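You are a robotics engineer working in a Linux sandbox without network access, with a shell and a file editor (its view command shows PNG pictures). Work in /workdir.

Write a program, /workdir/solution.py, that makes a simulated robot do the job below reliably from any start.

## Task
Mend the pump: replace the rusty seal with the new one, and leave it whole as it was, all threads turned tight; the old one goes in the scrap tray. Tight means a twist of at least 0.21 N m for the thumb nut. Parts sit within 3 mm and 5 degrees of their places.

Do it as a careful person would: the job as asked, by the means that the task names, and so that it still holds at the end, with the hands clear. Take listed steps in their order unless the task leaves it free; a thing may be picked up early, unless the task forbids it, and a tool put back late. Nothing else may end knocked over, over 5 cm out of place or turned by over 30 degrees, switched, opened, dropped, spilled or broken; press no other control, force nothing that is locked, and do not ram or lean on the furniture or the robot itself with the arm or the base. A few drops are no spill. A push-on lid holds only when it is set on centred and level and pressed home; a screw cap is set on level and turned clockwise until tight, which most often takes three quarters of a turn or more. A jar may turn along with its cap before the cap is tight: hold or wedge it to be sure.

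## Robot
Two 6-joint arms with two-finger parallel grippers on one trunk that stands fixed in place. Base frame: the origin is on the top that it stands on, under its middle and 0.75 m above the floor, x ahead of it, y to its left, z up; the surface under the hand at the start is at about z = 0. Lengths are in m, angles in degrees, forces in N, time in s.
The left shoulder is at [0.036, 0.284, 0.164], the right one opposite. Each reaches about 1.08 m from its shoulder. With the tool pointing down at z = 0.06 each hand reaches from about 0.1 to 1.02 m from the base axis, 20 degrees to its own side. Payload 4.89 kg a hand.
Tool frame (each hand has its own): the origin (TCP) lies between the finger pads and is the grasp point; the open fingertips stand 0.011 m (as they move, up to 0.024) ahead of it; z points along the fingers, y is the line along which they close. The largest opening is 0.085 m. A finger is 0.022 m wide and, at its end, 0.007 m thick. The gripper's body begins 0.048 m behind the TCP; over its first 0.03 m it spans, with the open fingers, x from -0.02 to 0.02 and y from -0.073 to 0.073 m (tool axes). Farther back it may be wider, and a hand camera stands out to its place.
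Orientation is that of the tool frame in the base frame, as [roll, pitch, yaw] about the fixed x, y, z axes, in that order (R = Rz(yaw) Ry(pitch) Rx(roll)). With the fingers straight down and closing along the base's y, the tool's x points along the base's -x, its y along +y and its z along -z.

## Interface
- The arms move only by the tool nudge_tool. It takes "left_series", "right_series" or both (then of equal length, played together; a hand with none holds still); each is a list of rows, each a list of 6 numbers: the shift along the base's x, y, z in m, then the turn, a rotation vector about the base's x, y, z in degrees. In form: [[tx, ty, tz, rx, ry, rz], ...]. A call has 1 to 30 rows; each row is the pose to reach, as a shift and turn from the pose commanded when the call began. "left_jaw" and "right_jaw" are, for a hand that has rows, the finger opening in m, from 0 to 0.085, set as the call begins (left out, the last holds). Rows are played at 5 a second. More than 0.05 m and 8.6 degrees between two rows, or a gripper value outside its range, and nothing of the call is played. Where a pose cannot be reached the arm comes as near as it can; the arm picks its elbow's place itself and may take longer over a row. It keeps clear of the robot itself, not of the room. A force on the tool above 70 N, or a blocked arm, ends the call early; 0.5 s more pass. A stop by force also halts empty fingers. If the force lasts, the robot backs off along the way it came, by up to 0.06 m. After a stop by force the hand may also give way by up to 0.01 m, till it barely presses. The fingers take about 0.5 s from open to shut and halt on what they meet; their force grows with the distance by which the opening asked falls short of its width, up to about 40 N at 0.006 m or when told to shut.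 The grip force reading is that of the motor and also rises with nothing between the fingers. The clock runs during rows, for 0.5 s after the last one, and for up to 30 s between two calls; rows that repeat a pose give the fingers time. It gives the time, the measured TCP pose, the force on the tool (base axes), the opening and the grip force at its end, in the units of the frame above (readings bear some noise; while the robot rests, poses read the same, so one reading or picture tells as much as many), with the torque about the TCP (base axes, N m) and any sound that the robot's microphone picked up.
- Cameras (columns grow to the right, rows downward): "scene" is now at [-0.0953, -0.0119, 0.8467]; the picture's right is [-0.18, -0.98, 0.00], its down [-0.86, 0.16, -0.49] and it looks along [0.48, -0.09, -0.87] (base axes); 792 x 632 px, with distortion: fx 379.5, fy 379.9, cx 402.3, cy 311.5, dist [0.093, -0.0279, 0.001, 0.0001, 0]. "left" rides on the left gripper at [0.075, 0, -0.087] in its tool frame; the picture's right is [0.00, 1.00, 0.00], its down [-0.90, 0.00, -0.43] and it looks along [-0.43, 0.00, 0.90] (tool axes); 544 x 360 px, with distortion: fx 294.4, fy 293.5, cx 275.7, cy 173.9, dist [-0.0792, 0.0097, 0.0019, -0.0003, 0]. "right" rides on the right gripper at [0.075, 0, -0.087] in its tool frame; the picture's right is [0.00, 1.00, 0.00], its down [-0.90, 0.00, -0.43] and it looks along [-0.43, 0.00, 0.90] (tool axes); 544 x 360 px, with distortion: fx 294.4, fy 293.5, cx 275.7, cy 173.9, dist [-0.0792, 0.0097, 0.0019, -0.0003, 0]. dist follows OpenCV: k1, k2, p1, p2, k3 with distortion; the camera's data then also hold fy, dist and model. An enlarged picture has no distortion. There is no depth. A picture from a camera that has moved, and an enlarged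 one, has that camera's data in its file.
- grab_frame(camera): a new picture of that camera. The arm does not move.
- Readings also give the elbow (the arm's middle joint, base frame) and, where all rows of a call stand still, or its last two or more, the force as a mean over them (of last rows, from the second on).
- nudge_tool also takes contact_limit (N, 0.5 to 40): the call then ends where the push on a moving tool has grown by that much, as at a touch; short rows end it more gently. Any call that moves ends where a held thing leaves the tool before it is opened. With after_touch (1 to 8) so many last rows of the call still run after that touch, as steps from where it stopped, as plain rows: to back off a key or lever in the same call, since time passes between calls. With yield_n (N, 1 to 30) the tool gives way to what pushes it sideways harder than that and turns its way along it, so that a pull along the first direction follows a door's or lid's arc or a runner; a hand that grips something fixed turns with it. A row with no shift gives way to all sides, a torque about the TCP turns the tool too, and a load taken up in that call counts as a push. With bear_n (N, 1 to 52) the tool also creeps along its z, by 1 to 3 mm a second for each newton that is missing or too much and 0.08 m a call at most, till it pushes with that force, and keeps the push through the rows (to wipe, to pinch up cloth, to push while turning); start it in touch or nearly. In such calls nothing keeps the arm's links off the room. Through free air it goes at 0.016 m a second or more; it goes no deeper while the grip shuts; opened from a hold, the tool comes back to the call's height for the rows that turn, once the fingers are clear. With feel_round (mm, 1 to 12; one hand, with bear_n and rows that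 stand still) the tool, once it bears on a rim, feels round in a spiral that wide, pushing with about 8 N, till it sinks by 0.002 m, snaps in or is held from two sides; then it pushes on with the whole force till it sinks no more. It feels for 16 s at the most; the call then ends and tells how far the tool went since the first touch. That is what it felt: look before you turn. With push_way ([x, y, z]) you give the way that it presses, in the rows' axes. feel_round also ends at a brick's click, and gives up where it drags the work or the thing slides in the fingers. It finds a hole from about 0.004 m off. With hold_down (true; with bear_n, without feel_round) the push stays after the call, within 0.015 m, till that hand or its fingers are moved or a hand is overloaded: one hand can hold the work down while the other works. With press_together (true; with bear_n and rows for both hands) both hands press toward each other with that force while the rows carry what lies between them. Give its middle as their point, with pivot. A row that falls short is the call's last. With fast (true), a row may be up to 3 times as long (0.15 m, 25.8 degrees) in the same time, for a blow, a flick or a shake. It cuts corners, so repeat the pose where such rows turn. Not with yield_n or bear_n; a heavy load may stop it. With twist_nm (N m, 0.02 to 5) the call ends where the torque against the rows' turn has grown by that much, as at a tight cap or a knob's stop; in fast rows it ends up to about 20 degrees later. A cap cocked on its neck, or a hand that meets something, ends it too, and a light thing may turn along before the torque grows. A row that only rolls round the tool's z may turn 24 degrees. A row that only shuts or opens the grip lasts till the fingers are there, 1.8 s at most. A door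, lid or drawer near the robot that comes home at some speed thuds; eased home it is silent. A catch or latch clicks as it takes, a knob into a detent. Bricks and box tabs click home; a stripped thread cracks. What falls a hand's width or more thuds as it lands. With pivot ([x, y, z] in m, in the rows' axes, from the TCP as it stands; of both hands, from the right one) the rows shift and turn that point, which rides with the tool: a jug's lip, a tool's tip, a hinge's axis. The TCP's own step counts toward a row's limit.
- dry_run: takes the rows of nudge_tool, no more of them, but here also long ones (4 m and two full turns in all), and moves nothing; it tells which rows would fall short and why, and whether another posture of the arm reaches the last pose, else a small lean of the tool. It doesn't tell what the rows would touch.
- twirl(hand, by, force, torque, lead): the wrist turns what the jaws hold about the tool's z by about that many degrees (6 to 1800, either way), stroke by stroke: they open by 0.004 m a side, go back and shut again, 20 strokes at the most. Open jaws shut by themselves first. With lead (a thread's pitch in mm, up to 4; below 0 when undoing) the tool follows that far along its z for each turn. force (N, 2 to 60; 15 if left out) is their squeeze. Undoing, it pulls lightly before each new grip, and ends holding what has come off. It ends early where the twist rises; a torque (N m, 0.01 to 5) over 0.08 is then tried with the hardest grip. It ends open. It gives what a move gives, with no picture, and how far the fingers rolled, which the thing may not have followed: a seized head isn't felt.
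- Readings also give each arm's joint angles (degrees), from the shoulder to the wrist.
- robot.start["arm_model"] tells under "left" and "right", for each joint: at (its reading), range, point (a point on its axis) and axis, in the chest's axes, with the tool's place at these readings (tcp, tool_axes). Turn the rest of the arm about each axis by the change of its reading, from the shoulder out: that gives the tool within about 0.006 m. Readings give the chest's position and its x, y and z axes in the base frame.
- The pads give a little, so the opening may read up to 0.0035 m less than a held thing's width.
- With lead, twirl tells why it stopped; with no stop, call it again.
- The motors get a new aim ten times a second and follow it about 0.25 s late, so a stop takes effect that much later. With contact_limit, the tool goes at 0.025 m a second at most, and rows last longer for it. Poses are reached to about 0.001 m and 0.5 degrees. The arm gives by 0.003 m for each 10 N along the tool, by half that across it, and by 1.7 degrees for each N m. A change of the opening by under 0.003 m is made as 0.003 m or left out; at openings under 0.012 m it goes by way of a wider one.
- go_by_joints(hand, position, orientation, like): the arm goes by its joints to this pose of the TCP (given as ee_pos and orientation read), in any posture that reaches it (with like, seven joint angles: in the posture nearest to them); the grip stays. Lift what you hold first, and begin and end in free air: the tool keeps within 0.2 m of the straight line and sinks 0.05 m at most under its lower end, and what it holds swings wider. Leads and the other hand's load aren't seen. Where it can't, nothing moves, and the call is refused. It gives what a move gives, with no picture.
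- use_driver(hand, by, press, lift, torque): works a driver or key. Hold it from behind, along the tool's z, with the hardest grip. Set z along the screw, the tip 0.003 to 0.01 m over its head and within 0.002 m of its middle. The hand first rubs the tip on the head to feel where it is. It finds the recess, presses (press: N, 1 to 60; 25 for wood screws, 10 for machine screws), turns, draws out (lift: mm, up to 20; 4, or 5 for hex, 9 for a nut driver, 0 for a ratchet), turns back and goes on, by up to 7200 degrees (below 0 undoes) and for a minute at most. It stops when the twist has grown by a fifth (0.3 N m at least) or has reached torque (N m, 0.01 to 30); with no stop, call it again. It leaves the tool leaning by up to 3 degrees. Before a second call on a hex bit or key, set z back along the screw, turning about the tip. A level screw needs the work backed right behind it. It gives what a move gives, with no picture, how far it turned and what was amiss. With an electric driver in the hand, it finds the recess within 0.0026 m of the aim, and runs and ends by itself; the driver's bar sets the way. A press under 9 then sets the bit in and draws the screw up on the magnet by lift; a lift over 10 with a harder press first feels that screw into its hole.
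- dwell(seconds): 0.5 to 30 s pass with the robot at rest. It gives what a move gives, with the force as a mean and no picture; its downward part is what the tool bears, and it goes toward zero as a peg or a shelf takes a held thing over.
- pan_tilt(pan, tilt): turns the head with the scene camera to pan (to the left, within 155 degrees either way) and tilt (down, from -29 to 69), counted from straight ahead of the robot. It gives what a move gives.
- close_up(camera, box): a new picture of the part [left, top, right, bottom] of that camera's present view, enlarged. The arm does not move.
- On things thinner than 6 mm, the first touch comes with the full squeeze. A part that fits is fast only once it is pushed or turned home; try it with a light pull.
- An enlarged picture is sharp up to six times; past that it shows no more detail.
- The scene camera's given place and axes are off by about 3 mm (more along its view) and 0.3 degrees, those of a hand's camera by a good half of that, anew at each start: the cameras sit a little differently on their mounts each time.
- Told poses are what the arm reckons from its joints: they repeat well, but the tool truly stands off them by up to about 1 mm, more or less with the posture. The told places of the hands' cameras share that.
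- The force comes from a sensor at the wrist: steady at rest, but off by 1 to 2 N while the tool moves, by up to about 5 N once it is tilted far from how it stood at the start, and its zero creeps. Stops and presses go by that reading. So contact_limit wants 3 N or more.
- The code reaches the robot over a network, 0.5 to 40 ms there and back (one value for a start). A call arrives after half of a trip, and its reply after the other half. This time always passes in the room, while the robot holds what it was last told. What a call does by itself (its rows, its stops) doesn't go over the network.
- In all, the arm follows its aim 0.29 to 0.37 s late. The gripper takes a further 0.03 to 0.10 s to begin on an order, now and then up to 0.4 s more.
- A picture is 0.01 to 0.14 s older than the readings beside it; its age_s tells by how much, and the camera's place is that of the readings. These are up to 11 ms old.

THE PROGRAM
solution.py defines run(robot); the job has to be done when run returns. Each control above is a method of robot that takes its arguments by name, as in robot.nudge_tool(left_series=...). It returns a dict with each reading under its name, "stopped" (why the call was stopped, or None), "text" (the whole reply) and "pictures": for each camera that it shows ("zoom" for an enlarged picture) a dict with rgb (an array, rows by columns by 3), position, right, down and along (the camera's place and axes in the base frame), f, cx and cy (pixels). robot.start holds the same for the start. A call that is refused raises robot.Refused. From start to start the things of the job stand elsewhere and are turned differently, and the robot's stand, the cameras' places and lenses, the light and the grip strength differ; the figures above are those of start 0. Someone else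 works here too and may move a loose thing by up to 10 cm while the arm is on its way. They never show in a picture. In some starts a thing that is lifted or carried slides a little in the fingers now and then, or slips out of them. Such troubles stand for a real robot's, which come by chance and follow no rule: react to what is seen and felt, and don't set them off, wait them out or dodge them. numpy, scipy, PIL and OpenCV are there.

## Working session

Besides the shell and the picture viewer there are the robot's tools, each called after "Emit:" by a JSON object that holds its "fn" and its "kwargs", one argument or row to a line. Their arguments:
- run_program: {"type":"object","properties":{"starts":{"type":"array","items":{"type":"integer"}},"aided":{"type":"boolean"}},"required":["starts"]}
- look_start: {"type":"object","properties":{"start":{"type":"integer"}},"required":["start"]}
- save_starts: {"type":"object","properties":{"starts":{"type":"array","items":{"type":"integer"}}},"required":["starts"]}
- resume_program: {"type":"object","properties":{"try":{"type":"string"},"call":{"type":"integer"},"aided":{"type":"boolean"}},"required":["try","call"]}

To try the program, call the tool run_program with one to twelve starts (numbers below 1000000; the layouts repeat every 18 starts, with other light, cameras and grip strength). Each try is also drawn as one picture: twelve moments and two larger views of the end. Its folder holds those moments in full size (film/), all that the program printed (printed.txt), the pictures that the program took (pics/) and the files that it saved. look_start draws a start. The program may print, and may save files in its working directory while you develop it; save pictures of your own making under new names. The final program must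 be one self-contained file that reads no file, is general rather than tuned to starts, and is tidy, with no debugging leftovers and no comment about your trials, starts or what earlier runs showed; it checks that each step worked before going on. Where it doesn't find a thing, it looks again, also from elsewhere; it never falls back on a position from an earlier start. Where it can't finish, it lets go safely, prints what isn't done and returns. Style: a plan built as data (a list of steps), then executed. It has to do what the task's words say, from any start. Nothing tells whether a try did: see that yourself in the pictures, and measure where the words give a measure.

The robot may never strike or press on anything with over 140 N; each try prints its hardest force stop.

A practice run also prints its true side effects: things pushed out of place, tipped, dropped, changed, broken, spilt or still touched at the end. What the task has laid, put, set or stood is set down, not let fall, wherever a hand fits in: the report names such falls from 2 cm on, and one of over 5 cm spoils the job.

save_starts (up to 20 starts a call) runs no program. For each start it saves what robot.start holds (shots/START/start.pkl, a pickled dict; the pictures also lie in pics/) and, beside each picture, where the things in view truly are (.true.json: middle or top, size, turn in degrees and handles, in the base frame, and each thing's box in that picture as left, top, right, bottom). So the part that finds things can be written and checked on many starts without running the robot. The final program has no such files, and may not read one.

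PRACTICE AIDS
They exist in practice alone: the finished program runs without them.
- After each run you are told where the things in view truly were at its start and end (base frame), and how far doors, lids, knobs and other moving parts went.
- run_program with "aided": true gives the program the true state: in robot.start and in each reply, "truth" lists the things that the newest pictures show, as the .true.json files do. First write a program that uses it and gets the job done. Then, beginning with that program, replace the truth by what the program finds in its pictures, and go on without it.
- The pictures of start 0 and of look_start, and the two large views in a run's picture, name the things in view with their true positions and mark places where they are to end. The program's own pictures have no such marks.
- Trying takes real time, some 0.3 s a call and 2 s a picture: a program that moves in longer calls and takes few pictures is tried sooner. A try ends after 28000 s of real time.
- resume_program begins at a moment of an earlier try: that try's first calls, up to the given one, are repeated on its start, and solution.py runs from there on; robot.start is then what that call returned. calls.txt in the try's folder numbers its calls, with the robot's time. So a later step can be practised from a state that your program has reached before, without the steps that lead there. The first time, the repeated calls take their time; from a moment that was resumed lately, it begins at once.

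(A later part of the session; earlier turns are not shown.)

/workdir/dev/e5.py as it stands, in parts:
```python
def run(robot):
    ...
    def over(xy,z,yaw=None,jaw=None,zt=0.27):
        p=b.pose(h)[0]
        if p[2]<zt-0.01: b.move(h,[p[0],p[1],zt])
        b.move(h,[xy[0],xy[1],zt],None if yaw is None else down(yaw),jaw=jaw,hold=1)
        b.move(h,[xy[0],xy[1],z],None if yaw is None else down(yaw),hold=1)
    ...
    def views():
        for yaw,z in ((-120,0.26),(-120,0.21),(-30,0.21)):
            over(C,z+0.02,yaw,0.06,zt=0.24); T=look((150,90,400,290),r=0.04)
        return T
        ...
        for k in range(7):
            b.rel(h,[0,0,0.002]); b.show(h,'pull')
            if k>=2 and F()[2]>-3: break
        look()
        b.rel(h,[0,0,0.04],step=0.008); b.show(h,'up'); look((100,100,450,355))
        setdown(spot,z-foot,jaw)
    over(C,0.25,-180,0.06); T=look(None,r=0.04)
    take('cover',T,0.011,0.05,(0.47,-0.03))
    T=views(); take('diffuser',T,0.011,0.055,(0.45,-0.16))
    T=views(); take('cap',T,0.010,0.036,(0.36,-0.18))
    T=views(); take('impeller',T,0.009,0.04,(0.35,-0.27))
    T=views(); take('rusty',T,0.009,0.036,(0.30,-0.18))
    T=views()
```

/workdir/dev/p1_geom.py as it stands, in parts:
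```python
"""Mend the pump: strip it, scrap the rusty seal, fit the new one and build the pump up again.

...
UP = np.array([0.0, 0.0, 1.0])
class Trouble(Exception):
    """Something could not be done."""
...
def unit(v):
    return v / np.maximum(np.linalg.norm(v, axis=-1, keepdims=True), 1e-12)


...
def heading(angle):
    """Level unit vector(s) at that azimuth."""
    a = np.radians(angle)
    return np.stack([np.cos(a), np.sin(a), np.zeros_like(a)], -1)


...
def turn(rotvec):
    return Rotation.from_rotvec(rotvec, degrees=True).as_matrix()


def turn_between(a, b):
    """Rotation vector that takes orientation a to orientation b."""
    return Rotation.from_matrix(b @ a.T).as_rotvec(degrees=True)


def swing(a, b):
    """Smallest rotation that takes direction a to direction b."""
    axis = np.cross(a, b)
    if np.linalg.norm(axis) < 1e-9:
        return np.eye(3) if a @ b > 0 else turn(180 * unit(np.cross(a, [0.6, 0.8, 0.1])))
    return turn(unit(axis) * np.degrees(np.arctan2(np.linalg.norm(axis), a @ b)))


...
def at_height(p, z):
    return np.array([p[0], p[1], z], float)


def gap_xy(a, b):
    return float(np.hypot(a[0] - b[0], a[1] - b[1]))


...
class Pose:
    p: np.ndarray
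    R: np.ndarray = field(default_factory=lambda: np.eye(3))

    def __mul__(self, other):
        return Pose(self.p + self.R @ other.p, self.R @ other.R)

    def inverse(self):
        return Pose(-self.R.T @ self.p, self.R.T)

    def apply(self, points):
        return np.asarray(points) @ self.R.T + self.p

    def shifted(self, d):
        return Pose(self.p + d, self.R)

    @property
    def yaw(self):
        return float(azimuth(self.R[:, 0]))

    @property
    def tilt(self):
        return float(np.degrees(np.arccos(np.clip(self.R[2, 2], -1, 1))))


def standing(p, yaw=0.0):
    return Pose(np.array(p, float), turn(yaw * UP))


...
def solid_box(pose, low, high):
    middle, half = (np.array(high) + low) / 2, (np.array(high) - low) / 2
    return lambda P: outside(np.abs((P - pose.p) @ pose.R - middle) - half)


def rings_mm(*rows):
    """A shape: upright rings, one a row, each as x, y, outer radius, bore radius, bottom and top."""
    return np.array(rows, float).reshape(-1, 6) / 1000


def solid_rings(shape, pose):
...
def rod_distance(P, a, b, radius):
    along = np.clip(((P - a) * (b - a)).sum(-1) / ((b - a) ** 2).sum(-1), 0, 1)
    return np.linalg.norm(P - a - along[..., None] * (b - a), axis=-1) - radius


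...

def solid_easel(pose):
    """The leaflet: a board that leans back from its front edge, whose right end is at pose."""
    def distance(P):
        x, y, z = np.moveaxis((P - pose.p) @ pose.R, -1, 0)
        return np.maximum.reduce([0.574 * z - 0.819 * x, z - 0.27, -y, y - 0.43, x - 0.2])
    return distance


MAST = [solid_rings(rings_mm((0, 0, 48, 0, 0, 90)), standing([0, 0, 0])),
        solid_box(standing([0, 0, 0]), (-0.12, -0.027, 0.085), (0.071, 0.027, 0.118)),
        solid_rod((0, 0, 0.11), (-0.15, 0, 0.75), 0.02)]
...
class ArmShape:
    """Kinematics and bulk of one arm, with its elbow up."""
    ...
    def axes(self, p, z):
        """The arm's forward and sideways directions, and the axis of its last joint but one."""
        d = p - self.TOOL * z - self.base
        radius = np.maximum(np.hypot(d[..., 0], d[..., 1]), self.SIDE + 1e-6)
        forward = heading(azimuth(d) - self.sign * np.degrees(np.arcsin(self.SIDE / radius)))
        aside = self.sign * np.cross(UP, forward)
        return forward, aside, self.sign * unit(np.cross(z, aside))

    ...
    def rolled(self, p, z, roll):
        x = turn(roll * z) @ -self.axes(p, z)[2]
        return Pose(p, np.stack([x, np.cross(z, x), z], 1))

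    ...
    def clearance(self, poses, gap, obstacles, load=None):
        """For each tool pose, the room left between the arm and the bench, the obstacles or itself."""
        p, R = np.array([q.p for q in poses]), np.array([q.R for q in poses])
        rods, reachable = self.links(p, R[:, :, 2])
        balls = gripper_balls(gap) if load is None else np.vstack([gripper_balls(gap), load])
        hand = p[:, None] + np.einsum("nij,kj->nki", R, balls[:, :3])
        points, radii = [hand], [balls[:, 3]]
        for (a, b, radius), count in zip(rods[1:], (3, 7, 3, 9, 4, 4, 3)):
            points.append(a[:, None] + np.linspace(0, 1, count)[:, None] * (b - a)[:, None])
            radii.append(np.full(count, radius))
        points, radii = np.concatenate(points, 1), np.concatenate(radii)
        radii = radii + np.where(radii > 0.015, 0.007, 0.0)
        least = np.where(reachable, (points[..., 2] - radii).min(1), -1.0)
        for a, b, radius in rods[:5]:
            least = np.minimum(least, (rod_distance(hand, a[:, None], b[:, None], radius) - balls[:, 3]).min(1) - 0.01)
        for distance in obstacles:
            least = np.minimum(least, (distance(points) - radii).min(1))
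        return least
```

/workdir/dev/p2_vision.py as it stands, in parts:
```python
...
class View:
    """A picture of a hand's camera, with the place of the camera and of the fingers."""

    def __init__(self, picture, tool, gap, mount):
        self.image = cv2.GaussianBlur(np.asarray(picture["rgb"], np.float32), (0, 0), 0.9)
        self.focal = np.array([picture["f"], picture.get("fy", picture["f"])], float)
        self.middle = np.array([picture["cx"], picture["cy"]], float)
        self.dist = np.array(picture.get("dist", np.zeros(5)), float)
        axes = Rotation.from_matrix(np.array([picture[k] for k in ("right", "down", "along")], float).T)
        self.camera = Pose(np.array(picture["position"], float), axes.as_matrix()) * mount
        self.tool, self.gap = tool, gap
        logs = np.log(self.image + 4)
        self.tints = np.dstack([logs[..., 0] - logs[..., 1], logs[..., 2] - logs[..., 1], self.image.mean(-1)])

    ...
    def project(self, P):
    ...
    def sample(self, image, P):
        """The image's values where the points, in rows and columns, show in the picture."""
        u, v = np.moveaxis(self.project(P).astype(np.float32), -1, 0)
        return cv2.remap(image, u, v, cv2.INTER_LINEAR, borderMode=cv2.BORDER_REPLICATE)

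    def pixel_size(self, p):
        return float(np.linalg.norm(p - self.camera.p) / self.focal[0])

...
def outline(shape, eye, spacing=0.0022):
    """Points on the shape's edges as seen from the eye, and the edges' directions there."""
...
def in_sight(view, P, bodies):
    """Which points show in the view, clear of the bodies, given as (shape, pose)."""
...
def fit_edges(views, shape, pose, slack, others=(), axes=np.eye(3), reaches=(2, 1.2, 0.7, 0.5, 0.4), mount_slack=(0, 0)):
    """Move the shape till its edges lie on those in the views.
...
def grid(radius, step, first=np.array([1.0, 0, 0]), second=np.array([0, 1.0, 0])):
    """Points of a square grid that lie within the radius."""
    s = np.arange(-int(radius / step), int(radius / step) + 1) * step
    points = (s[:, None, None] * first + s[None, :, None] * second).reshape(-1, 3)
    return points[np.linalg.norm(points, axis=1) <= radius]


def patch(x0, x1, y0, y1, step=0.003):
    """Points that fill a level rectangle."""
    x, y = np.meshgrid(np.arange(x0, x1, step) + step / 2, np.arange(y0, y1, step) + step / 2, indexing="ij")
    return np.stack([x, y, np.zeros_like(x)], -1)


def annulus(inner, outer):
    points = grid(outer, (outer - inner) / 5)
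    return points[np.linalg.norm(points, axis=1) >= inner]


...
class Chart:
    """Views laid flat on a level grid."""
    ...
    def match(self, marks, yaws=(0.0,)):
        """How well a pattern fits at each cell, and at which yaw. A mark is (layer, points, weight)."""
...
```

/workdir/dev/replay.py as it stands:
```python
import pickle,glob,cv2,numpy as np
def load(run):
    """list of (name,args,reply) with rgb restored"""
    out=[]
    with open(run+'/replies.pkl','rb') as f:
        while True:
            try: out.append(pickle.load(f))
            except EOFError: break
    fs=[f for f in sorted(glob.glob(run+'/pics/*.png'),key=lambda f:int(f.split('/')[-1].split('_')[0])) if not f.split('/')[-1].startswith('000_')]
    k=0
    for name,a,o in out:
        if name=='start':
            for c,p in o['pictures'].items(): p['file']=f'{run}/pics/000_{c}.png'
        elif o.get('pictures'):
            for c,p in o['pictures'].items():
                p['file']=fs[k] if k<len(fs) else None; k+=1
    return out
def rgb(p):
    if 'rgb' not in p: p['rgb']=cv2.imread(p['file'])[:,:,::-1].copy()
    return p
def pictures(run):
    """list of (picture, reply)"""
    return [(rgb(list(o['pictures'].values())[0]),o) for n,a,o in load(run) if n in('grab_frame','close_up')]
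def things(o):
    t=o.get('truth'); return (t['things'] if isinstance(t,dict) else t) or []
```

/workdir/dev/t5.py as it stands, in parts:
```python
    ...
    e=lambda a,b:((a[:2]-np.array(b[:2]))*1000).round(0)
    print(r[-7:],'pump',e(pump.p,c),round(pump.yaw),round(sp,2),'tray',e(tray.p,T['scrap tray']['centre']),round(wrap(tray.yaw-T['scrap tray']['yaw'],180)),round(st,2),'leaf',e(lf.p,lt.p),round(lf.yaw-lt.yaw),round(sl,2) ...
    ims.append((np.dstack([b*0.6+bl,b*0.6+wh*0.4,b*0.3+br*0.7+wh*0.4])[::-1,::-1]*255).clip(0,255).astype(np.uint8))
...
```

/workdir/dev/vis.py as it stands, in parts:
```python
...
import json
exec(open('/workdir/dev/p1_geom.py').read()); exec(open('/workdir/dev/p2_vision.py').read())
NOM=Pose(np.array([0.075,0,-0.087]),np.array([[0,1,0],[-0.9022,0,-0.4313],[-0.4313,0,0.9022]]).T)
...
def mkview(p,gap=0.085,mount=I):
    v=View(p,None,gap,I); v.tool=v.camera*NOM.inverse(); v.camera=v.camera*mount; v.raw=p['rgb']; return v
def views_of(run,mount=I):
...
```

View /workdir/v/a.png

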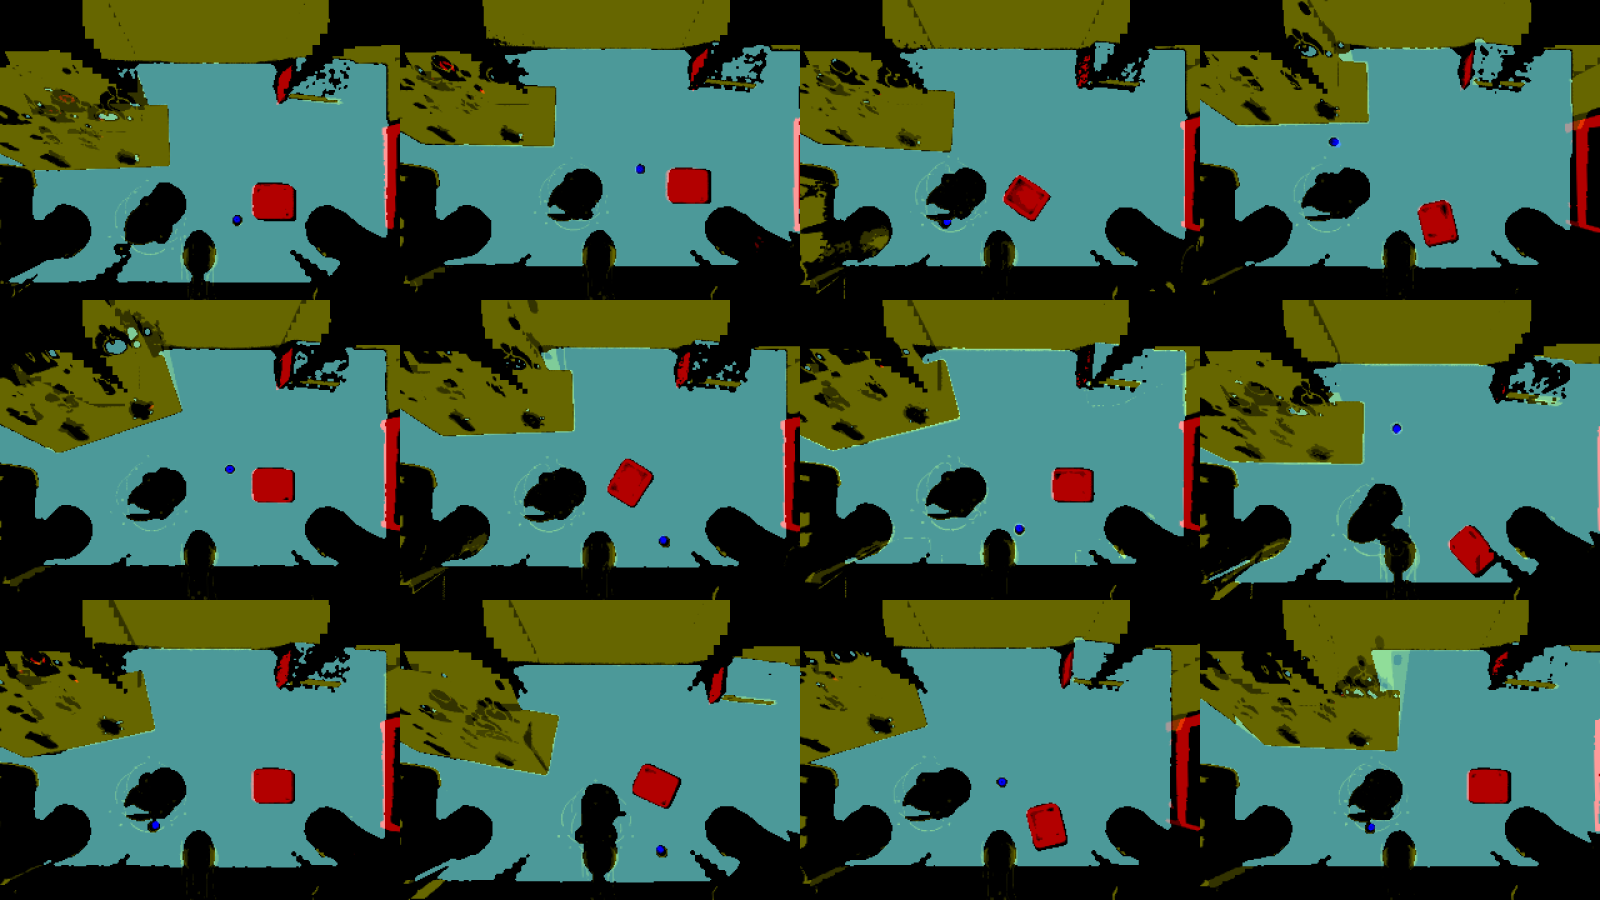

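```bash
cd /workdir; python3 - <<'E'
s=open('dev/p1_geom.py').read()
s=s.replace('''        radii = radii + np.where(radii > 0.015, 0.007, 0.0)
        least = np.where(reachable, (points[..., 2] - radii).min(1), -1.0)
        for a, b, radius in rods[:5]:
            least = np.minimum(least, (rod_distance(hand, a[:, None], b[:, None], radius) - balls[:, 3]).min(1) - 0.01)
        for distance in obstacles:
            least = np.minimum(least, (distance(points) - radii).min(1))
        return least
''','''        distance = np.min([points[..., 2]] + [solid(points) for solid in obstacles], 0)
        least = np.where(reachable, ((distance - radii) * np.where(radii < 0.011, 5, 1)).min(1), -1.0)
        for a, b, radius in rods[:5]:
            least = np.minimum(least, (rod_distance(hand, a[:, None], b[:, None], radius) - balls[:, 3]).min(1))
        return least
''')
s=s.replace('"""For each tool pose, the room left between the arm and the bench, the obstacles or itself."""','''"""For each tool pose, the room between the arm and the bench, the obstacles or itself.

        The fingers are guided more finely than the rest, so their room counts five times over.
        """''')
s=s.replace('''    @property
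    def yaw(self):''','''    def backed(self, distance):
        """The pose drawn back along its own z."""
        return self.shifted(-distance * self.R[:, 2])

    @property
    def yaw(self):''')
s=s.replace('''def solid_easel(pose):''','''def solid_tray(pose):
    outer = solid_box(pose, (-0.06, -0.05, 0), (0.06, 0.05, 0.028))
    hollow = solid_box(pose, (-0.055, -0.045, 0.004), (0.055, 0.045, 1))
    return lambda P: np.maximum(outer(P), -hollow(P))


def solid_easel(pose):''')
open('dev/p1_geom.py','w').write(s)
E
cat > dev/p3_hand.py <<'E'


# ---------------------------------------------------------------- a hand and its camera

ROLL_LIMIT = 168.0


class Hand:
    """One arm with its gripper. It keeps track of the pose that it was last told to hold."""

    def __init__(self, robot, side):
        self.robot, self.side = robot, side
        self.shape = ArmShape(robot.start, side)
        self.read(robot.start)
        self.aim = self.pose

    def read(self, reply):
        def reading(name):
            return np.array(reply[f"{self.side}_{name}"], float)
        self.pose = Pose(reading("ee_pos"), Rotation.from_euler("xyz", reading("orientation"), degrees=True).as_matrix())
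        self.force, self.torque, self.gap = reading("ft_force"), reading("ft_torque"), float(reading("finger_gap"))
        self.stopped = reply.get("stopped")
        if any(key.startswith(f"{self.side} hand out of reach") for key in reply):
            self.stopped = self.stopped or "a pose was out of reach"

    @property
    def roll(self):
        return self.shape.roll(self.aim)

    def row(self, pose):
        return np.r_[pose.p - self.aim.p, turn_between(self.aim.R, pose.R)]

    def series(self, rows):
        return {f"{self.side}_series": np.round(rows, 6).tolist()}

    def reaches(self, poses):
        """Whether the arm can go through these poses."""
        picks = np.unique(np.linspace(0, len(poses) - 1, 30).round().astype(int))
        reply = self.robot.dry_run(**self.series([self.row(poses[i]) for i in picks]))
        return f"{self.side} hand would fall short" not in reply

    def play(self, rows, jaw=None, **options):
        """Play one call's rows; returns why it stopped early, or None."""
        if jaw is not None:
            options[f"{self.side}_jaw"] = float(jaw)
        self.read(self.robot.nudge_tool(**self.series(rows), **options))
        shift, rotation = rows[-1][:3], rows[-1][3:]
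        if not self.stopped:
            self.aim = Pose(self.aim.p + shift, turn(rotation) @ self.aim.R)
        elif "on the row's line" in self.stopped:
            self.aim = self.aim.shifted(unit(shift) * ((self.pose.p - self.aim.p) @ unit(shift)))
        else:
            self.aim = self.pose
        return self.stopped

    def settle(self):
        """In free air the readings scatter about the aim, so they show where it really lies."""
        error = 0.3 * self.row(self.pose)
        self.aim = Pose(self.aim.p + error[:3], turn(error[3:]) @ self.aim.R)

    def line(self, start, goal, step=0.04):
        """Poses along the straight way, with the wrist rolling the way that keeps it within its range."""
        z0, z1 = start.R[:, 2], goal.R[:, 2]
        roll0, roll1 = self.shape.roll(start), self.shape.roll(goal)
        count = int(np.ceil(max(np.linalg.norm(goal.p - start.p) / step, abs(roll1 - roll0) / 8.0, 1)))
        while True:
            poses = [self.shape.rolled(start.p + t * (goal.p - start.p), unit(z0 + t * (z1 - z0)),
                                       roll0 + t * (roll1 - roll0)) for t in np.arange(1, count + 1) / count]
            if max(np.linalg.norm(turn_between(a.R, b.R)) for a, b in zip([start] + poses, poses)) < 8.4:
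                return poses
            count += 1 + count // 8

    def move(self, goal, jaw=None, step=0.04, rest=1, **options):
        """Go straight to the goal, by that step a row, and rest there for so many rows."""
        poses = self.line(self.aim, goal, step) + [goal] * rest
        while poses:
            rows = [self.row(poses.pop(0))]
            while poses and len(rows) < 30 and np.linalg.norm(self.row(poses[0])[3:]) < 165:
                rows.append(self.row(poses.pop(0)))
            if self.play(rows, jaw, **options):
                break
            jaw = None
        return self.stopped

    def spin(self, angle, jaw, lead=0.0, rate=23.0, **options):
        """Set the jaw, then roll about the tool's z while going along it by lead for each turn."""
        z, count = self.aim.R[:, 2], max(int(np.ceil(abs(angle) / rate)), 1)
        return self.play([np.r_[z * lead / 360, z] * angle * k / count for k in range(count + 1)], jaw, **options)

    def set_jaw(self, jaw):
        return self.play([np.zeros(6)], jaw)


class Eye:
    """The camera on a hand."""

    def __init__(self, hand):
        self.hand, self.mount = hand, Pose(np.zeros(3))
        self.lens = View(hand.robot.start["pictures"][hand.side], self.mount, self.mount, 0.0)
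        self.seat = hand.pose.inverse() * self.lens.camera

    def look(self, centre=None, radius=None):
        """A picture, enlarged about a ball if one is given."""
        robot, side = self.hand.robot, self.hand.side
        if centre is None:
            picture = robot.grab_frame(camera=side)["pictures"][side]
        else:
            self.lens.camera = self.hand.pose * self.seat
            frame = np.array(self.lens.image.shape[1::-1])
            size = frame * np.clip(2 * radius / self.lens.pixel_size(centre) / frame[1], 0.3, 0.95)
            corner = np.clip(self.lens.project(centre) - size / 2, 0, frame - size)
            picture = robot.close_up(camera=side, box=np.r_[corner, corner + size].astype(int).tolist())["pictures"]["zoom"]
        return View(picture, self.seat, self.mount, self.hand.gap)
E
python3 - <<'E'
s=open('/workdir/dev/p2_vision.py').read()
s=s.replace('def __init__(self, picture, tool, gap, mount):','def __init__(self, picture, seat, mount, gap):')
s=s.replace('''    """A picture of a hand's camera, with the place of the camera and of the fingers."""
''','''    """A picture of a hand's camera. seat is the camera's told pose on the tool, mount its correction."""
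''')
s=s.replace('''        self.camera = Pose(np.array(picture["position"], float), axes.as_matrix()) * mount
        self.tool, self.gap = tool, gap
''','''        told = Pose(np.array(picture["position"], float), axes.as_matrix())
        self.camera, self.tool, self.gap = told * mount, told * seat.inverse(), gap
''')
open('/workdir/dev/p2_vision.py','w').write(s)
s=open('/workdir/dev/vis.py').read()
s=s.replace("v=View(p,None,gap,I); v.tool=v.camera*NOM.inverse(); v.camera=v.camera*mount; v.raw","v=View(p,NOM,mount,gap); v.raw")
open('/workdir/dev/vis.py','w').write(s)
E
cat > dev/p4_bench.py <<'E'


# ---------------------------------------------------------------- the pump and its parts

STUDS = 0.062 * heading(np.array([0.0, 120.0, 240.0]))
STUD_TOP, PITCH, THREAD = 0.1785, 0.00125, 0.0075
TRAY_FLOOR = 0.004
SEATED, RESTING, HELD, LOST = "seated", "resting", "held", "lost"


def at_studs(*ring):
    return [(*(1000 * stud[:2]), *ring) for stud in STUDS]


HOUSING = rings_mm((0, 0, 53.9, 43.4, 147, 154), (0, 0, 53.9, 36.9, 125, 147), (0, 0, 5, 0, 125, 164),
                   *at_studs(10, 0, 140, 154), *at_studs(4, 0, 154, 178.5))
MOTOR = rings_mm((0, 0, 53.9, 0, 110, 125), (0, 0, 64, 0, 0, 110))


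@dataclass(eq=False)
class Part:
    """A loose part. Its frame has its origin in the middle of its foot, with z along its axis."""
    name: str
    shape: np.ndarray
    colours: tuple          # one for each ring
    seat: Pose              # its place in the pump
    handle: int             # the ring by which it is taken
    tips: float             # how near its foot the fingertips may come
    symmetry: float = 0.0   # the turn after which it looks the same; 0 if it is round
    state: str = SEATED
    pose: Pose = None

    @property
    def width(self):
        return 2 * self.shape[self.handle, 2]

    @property
    def radius(self):
        return float((np.hypot(self.shape[:, 0], self.shape[:, 1]) + self.shape[:, 2]).max())

    @property
    def height(self):
        return float(self.shape[:, 5].max())

    @property
    def middle(self):
        """The middle of its bulk, in its own frame."""
        return np.average(self.shape[:, 4:].mean(1), weights=self.shape[:, 2] ** 2) * UP

    @property
    def centre(self):
        return self.pose.apply(self.middle)

    def lowest(self, pose):
        return float(pose.apply(outline(self.shape, UP)[0])[:, 2].min())

    def colour_share(self, views, pose, others):
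        """How much of its surface, at that pose, shows the right colour in the views."""
        out, hits = heading(np.arange(0.0, 360.0, 15.0)), [[0.0]]
        for (x, y, radius, bore, low, high), colour in zip(self.shape, self.colours):
            bands = [(radius, (low + high) / 2)] + [(0.65 * radius + 0.35 * bore, z) for z in (low, high)]
            skin = pose.apply(np.concatenate([r * out + (x, y, z) for r, z in bands]))
            for view in views:
                hits.append(view.sample(view.mask(colour), skin[None])[0][in_sight(view, skin, [(self.shape, pose), *others])])
        return float(np.concatenate(hits).mean())


def make_parts():
    seal = rings_mm((0, 0, 12.65, 6, 0, 4), (0, 0, 12.9, 6, 4, 12))
    nut = rings_mm((0, 0, 9, 4.4, 0, 5), (0, 0, 13.65, 4.4, 5, 15.7))
    cover = rings_mm((0, 0, 53.8, 20, 0, 7), (0, 0, 24.9, 20, 7, 22), (0, 0, 24.9, 10.95, 22, 25.7),
                     (0, 0, 15.9, 10.95, 25.7, 44), *at_studs(9.95, 4.65, 0, 7))
    parts = [Part("rusty seal", seal, ("dark", "rust"), standing(0.125 * UP), 1, 0.0035),
             Part("new seal", seal, ("dark", "blue"), standing(0.125 * UP), 1, 0.0035, state=LOST),
             Part("impeller", rings_mm((0, 0, 34.75, 5.65, 0, 2.8), (0, 0, 11.8, 5.65, 2.8, 19.6)),
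                  ("brass", "brass"), standing(0.137 * UP), 1, 0.011),
             Part("shaft cap", rings_mm((0, 0, 9.8, 5, 0, 10), (0, 0, 9.8, 0, 10, 13.8)),
                  ("red", "red"), standing(0.157 * UP), 1, 0.003),
             Part("diffuser", rings_mm((0, 0, 40.9, 14, 0, 6.3), (0, 0, 18.8, 14, 6.3, 21.8)),
                  ("white", "white"), standing(0.147 * UP), 1, 0.01),
             Part("cover", cover, ("teal",) * 3 + ("brass",) + ("teal",) * 3, standing(0.154 * UP), 3, 0.0295, 120.0)]
    parts += [Part(f"nut {k + 1}", nut, ("brass", "brass"), standing(stud + 0.161 * UP), 1, 0.004)
              for k, stud in enumerate(STUDS)]
    return {part.name: part for part in parts}


# ---------------------------------------------------------------- what is known of the bench

BENCH_BOUNDS = (-0.2, 0.8, -0.7, 0.7)


class Bench:
    """Where the things on the bench are, as the pictures have shown it."""

    def __init__(self):
        self.parts = make_parts()
        self.pump = self.tray = self.cells = self.room = None
        self.fixtures = list(MAST)

    def bodies(self, but=None):
        """The pump and the parts that are known to rest somewhere, each as (shape, pose)."""
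        if self.pump is None:
            return []
        return [(HOUSING, self.pump), (MOTOR, self.pump)] + [
            (part.shape, part.pose) for part in self.parts.values() if part is not but and part.state in (SEATED, RESTING)]

    def obstacles(self):
        solids = self.fixtures + [solid_rings(*body) for body in self.bodies()]
        if self.pump is not None:
            solids += [solid_box(self.pump, (-0.072, -0.03, 0.04), (0, 0.03, 0.11)),
                       solid_box(self.pump, (0, -0.088, 0.12), (0.036, -0.04, 0.152))]
        return solids + ([solid_tray(self.tray)] if self.tray is not None else [])

    def place_pump(self, pose):
        self.pump = pose
        for part in self.parts.values():
            if part.state == SEATED:
                part.pose = pose * part.seat

    def find_pump(self, views):
        """Find the closed pump by its cover, its inlet, its nuts and its spout."""
        chart = Chart(views, BENCH_BOUNDS, 0.004)
        pose, score = chart.best([(chart.layer("teal", 0.161), annulus(0.028, 0.05), 0.3),
                                  (chart.layer("brass", 0.198), annulus(0.011, 0.016), 0.25),
                                  (chart.layer("brass", 0.177), STUDS[:, None] + grid(0.012, 0.003), 0.25),
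                                  (chart.layer("brass", 0.14), patch(0.005, 0.03, -0.085, -0.06), 0.2)],
                                 np.arange(0.0, 360.0, 4.0))
        if score > 0.5:
            self.place_pump(pose)
        return score > 0.5

    def fit_pump(self, views, slack, reaches, others=(), mount_slack=(0, 0)):
        """Bring the pump's place up to date, going by the housing and, while it is on, the cover."""
        cover = self.parts["cover"]
        shape, hiding = HOUSING, self.bodies(but=cover)[1:] + list(others)
        if cover.state == SEATED:
            shape = np.vstack([HOUSING[[0, 3, 4, 5, 6, 7, 8]], cover.shape + cover.seat.p[2] * np.array([0, 0, 0, 0, 1, 1])])
        fit = fit_edges(views, shape, self.pump, (slack, slack, 0, 0, 0, 1000 * slack), hiding,
                        reaches=reaches, mount_slack=mount_slack)
        if fit.share < 0.3:
            raise Trouble("the pump could not be made out")
        self.place_pump(fit.pose)
        return fit

    def find_tray(self, views, others=()):
        """Find the tray; where it is known already, only if the views show enough of its surroundings."""
        chart, self.tray, before = Chart(views, BENCH_BOUNDS, 0.004), None, self.tray
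        brass = chart.layer("brass", 0.015, self.obstacles() + list(others))
        rim = patch(-0.08, 0.08, -0.07, 0.07)
        rim = rim[(np.abs(rim[..., :2]) > (0.068, 0.058)).any(-1)]
        pose, score = chart.best([(brass, patch(-0.057, 0.057, -0.047, 0.047), 1), (brass, rim, -1)], np.arange(0.0, 180.0, 4.0))
        self.tray = pose if score > 0.55 else before
        return score > 0.55

    def chart_room(self, views):
        """Chart the bare bench, the wall behind it and the leaflet that stands before the wall."""
        chart = Chart(views, BENCH_BOUNDS, 0.004)
        bare, white = chart.bare(), chart.layer("white", 0.0)
        self.cells = chart.cells
        self.room = chart.step * cv2.distanceTransform(np.pad(bare, 1).astype(np.uint8), cv2.DIST_L2, 5)[1:-1, 1:-1]
        wall = chart.cells[bare.sum(1) * chart.step > 0.15, 0, 0].max()
        self.fixtures.append(lambda P: wall - P[..., 0])
        bare, edge, beyond = bare.astype(np.float32), patch(0, 0.03, 0, 0.42), patch(0, 0.03, -0.05, 0)
        leaflet, score = chart.best([(white - bare, edge, 1), (bare, edge - (0.03, 0, 0), 1), (bare - white, beyond, 0.3),
                                     (bare, beyond + (0, 0.05, 0), -0.3)],
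                                    np.arange(-60.0, 61.0, 3.0), chart.cells[..., 0] < wall - 0.12)
        if score > 1.3:
            self.fixtures.append(solid_easel(leaflet))

    def free_spots(self, part, count=10):
        """Places to set a part down, apart from each other, those in the middle of the open bench first."""
        cells, room = self.cells[::2, ::2].reshape(-1, 3), self.room[::2, ::2].ravel()
        openness = room - 0.15 * np.linalg.norm(cells - self.pump.p, axis=1)
        cells, centre = cells[room > part.radius + 0.035], cells[np.argmax(openness)]
        cells = cells[np.min([solid(cells + 0.005 * UP) for solid in self.obstacles()], 0) > part.radius + 0.04]
        spots = []
        for cell in cells[np.argsort(np.linalg.norm(cells - centre, axis=1))]:
            if len(spots) < count and all(gap_xy(cell, spot) > 0.04 for spot in spots):
                spots.append(cell)
        return spots

    def sightings(self, part, views, count=3):
        """Places on the bench or in the pump at which the views show a patch like the part, best first."""
        x, y, _ = self.pump.p
        levels = [(BENCH_BOUNDS, 0.01)] + [((x - 0.08, x + 0.08, y - 0.08, y + 0.08), z) for z in (0.134, 0.15, 0.168, 0.186)]
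        found, known = [], self.obstacles()
        for bounds, z in levels:
            chart = Chart(views, bounds, 0.003)
            layer = np.sum([chart.layer(colour, z, known) for colour in set(part.colours)], 0)
            scores, _ = chart.match([(layer, grid(0.9 * part.radius, 0.002), 1),
                                     (layer, annulus(part.radius + 0.009, part.radius + 0.02), -1.5)])
            peaks = (scores > 0.12) & (scores == cv2.dilate(scores, np.ones((15, 15))))
            found += [(score, cell + z * UP) for score, cell in zip(scores[peaks], chart.cells[peaks])]
        best = []
        for _, place in sorted(found, key=lambda item: -item[0]):
            if len(best) < count and all(np.linalg.norm(place - other) > 0.04 for other in best):
                best.append(place)
        return best

    def confirm(self, part, views, slack=(0.002, 0.002, 0.0002, 0.3, 0.3, 3.0)):
        """Whether the views show the part about where it is thought to be; if so its pose is corrected."""
        others = self.bodies(but=part)
        fit = fit_edges(views, part.shape, part.pose, slack, others, reaches=(3, 2, 1.2, 0.7, 0.5, 0.4))
        if fit.share < 0.35 or part.colour_share(views, fit.pose, others) < 0.4:
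            return False
        part.pose = fit.pose
        return True

    def make_out(self, part, views, place):
        """Work out how the part lies, if it is near that place, from views on several sides of it."""
        reach = 0.012 + 0.4 * part.radius
        points = place + np.concatenate([grid(reach, reach / 8) + z * UP for z in np.arange(-0.02, 0.0201, 0.002)])
        points, votes = points[points[:, 2] > 0.004], 0.0
        for view in views:
            mask = np.sum([view.mask(colour) for colour in set(part.colours) - {"dark"}], 0)
            votes += view.sample(cv2.GaussianBlur(mask, (0, 0), 0.6 * part.radius / view.pixel_size(place)), points[None])[0]
        centre, others = points[np.argmax(votes)], self.bodies(but=part)
        attitudes = [turn(yaw * UP) for yaw in np.arange(0.0, part.symmetry or 1, 20.0)]
        for tilt, count in ((30, 6), (90, 12), (135, 6), (180, 1)):
            attitudes += [turn(tilt * heading(360.0 * k / count)) for k in range(count)]
        first = 3 + 80 * part.radius
        fits = [fit_edges(views, part.shape, Pose(centre - R @ part.middle, R), (0.005,) * 3 + (12.0,) * 3, others,
                          reaches=np.geomspace(first, 0.6, 7)) for R in attitudes]
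        fits = [fit for fit in fits if part.lowest(fit.pose) > -0.003]
        if not fits:
            return False
        pose = max(fits, key=lambda fit: fit.matched + fit.count * (
            0.5 * part.colour_share(views, fit.pose, others) - 0.8)).pose
        if pose.tilt < 12 and abs(pose.p[2]) < 0.003:
            pose = Pose(at_height(pose.p, 0.0), swing(pose.R[:, 2], UP) @ pose.R)
        part.pose = pose
        return self.confirm(part, views)

    def is_home(self, part):
        """Whether the part was last seen in its place in the pump."""
        error = (self.pump * part.seat).inverse() * part.pose
        return gap_xy(error.p, (0, 0)) < 0.0022 and abs(error.p[2]) < 0.0016 and error.tilt < 3.5

    def on_stud(self, nut):
        """Whether the nut is on one of the studs; if so, that stud becomes its own."""
        for other in self.parts.values():
            error = (self.pump * other.seat).inverse() * nut.pose
            if other.shape is nut.shape and gap_xy(error.p, (0, 0)) < 0.003 and abs(error.p[2]) < 0.012 and error.tilt < 12:
                nut.seat, other.seat = other.seat, nut.seat
                return True
        return False

    def in_tray(self, part):
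        return bool((np.abs(self.tray.inverse().apply(part.centre)) < (0.055, 0.045, 0.025)).all())
E
```

```text
(no output)
```

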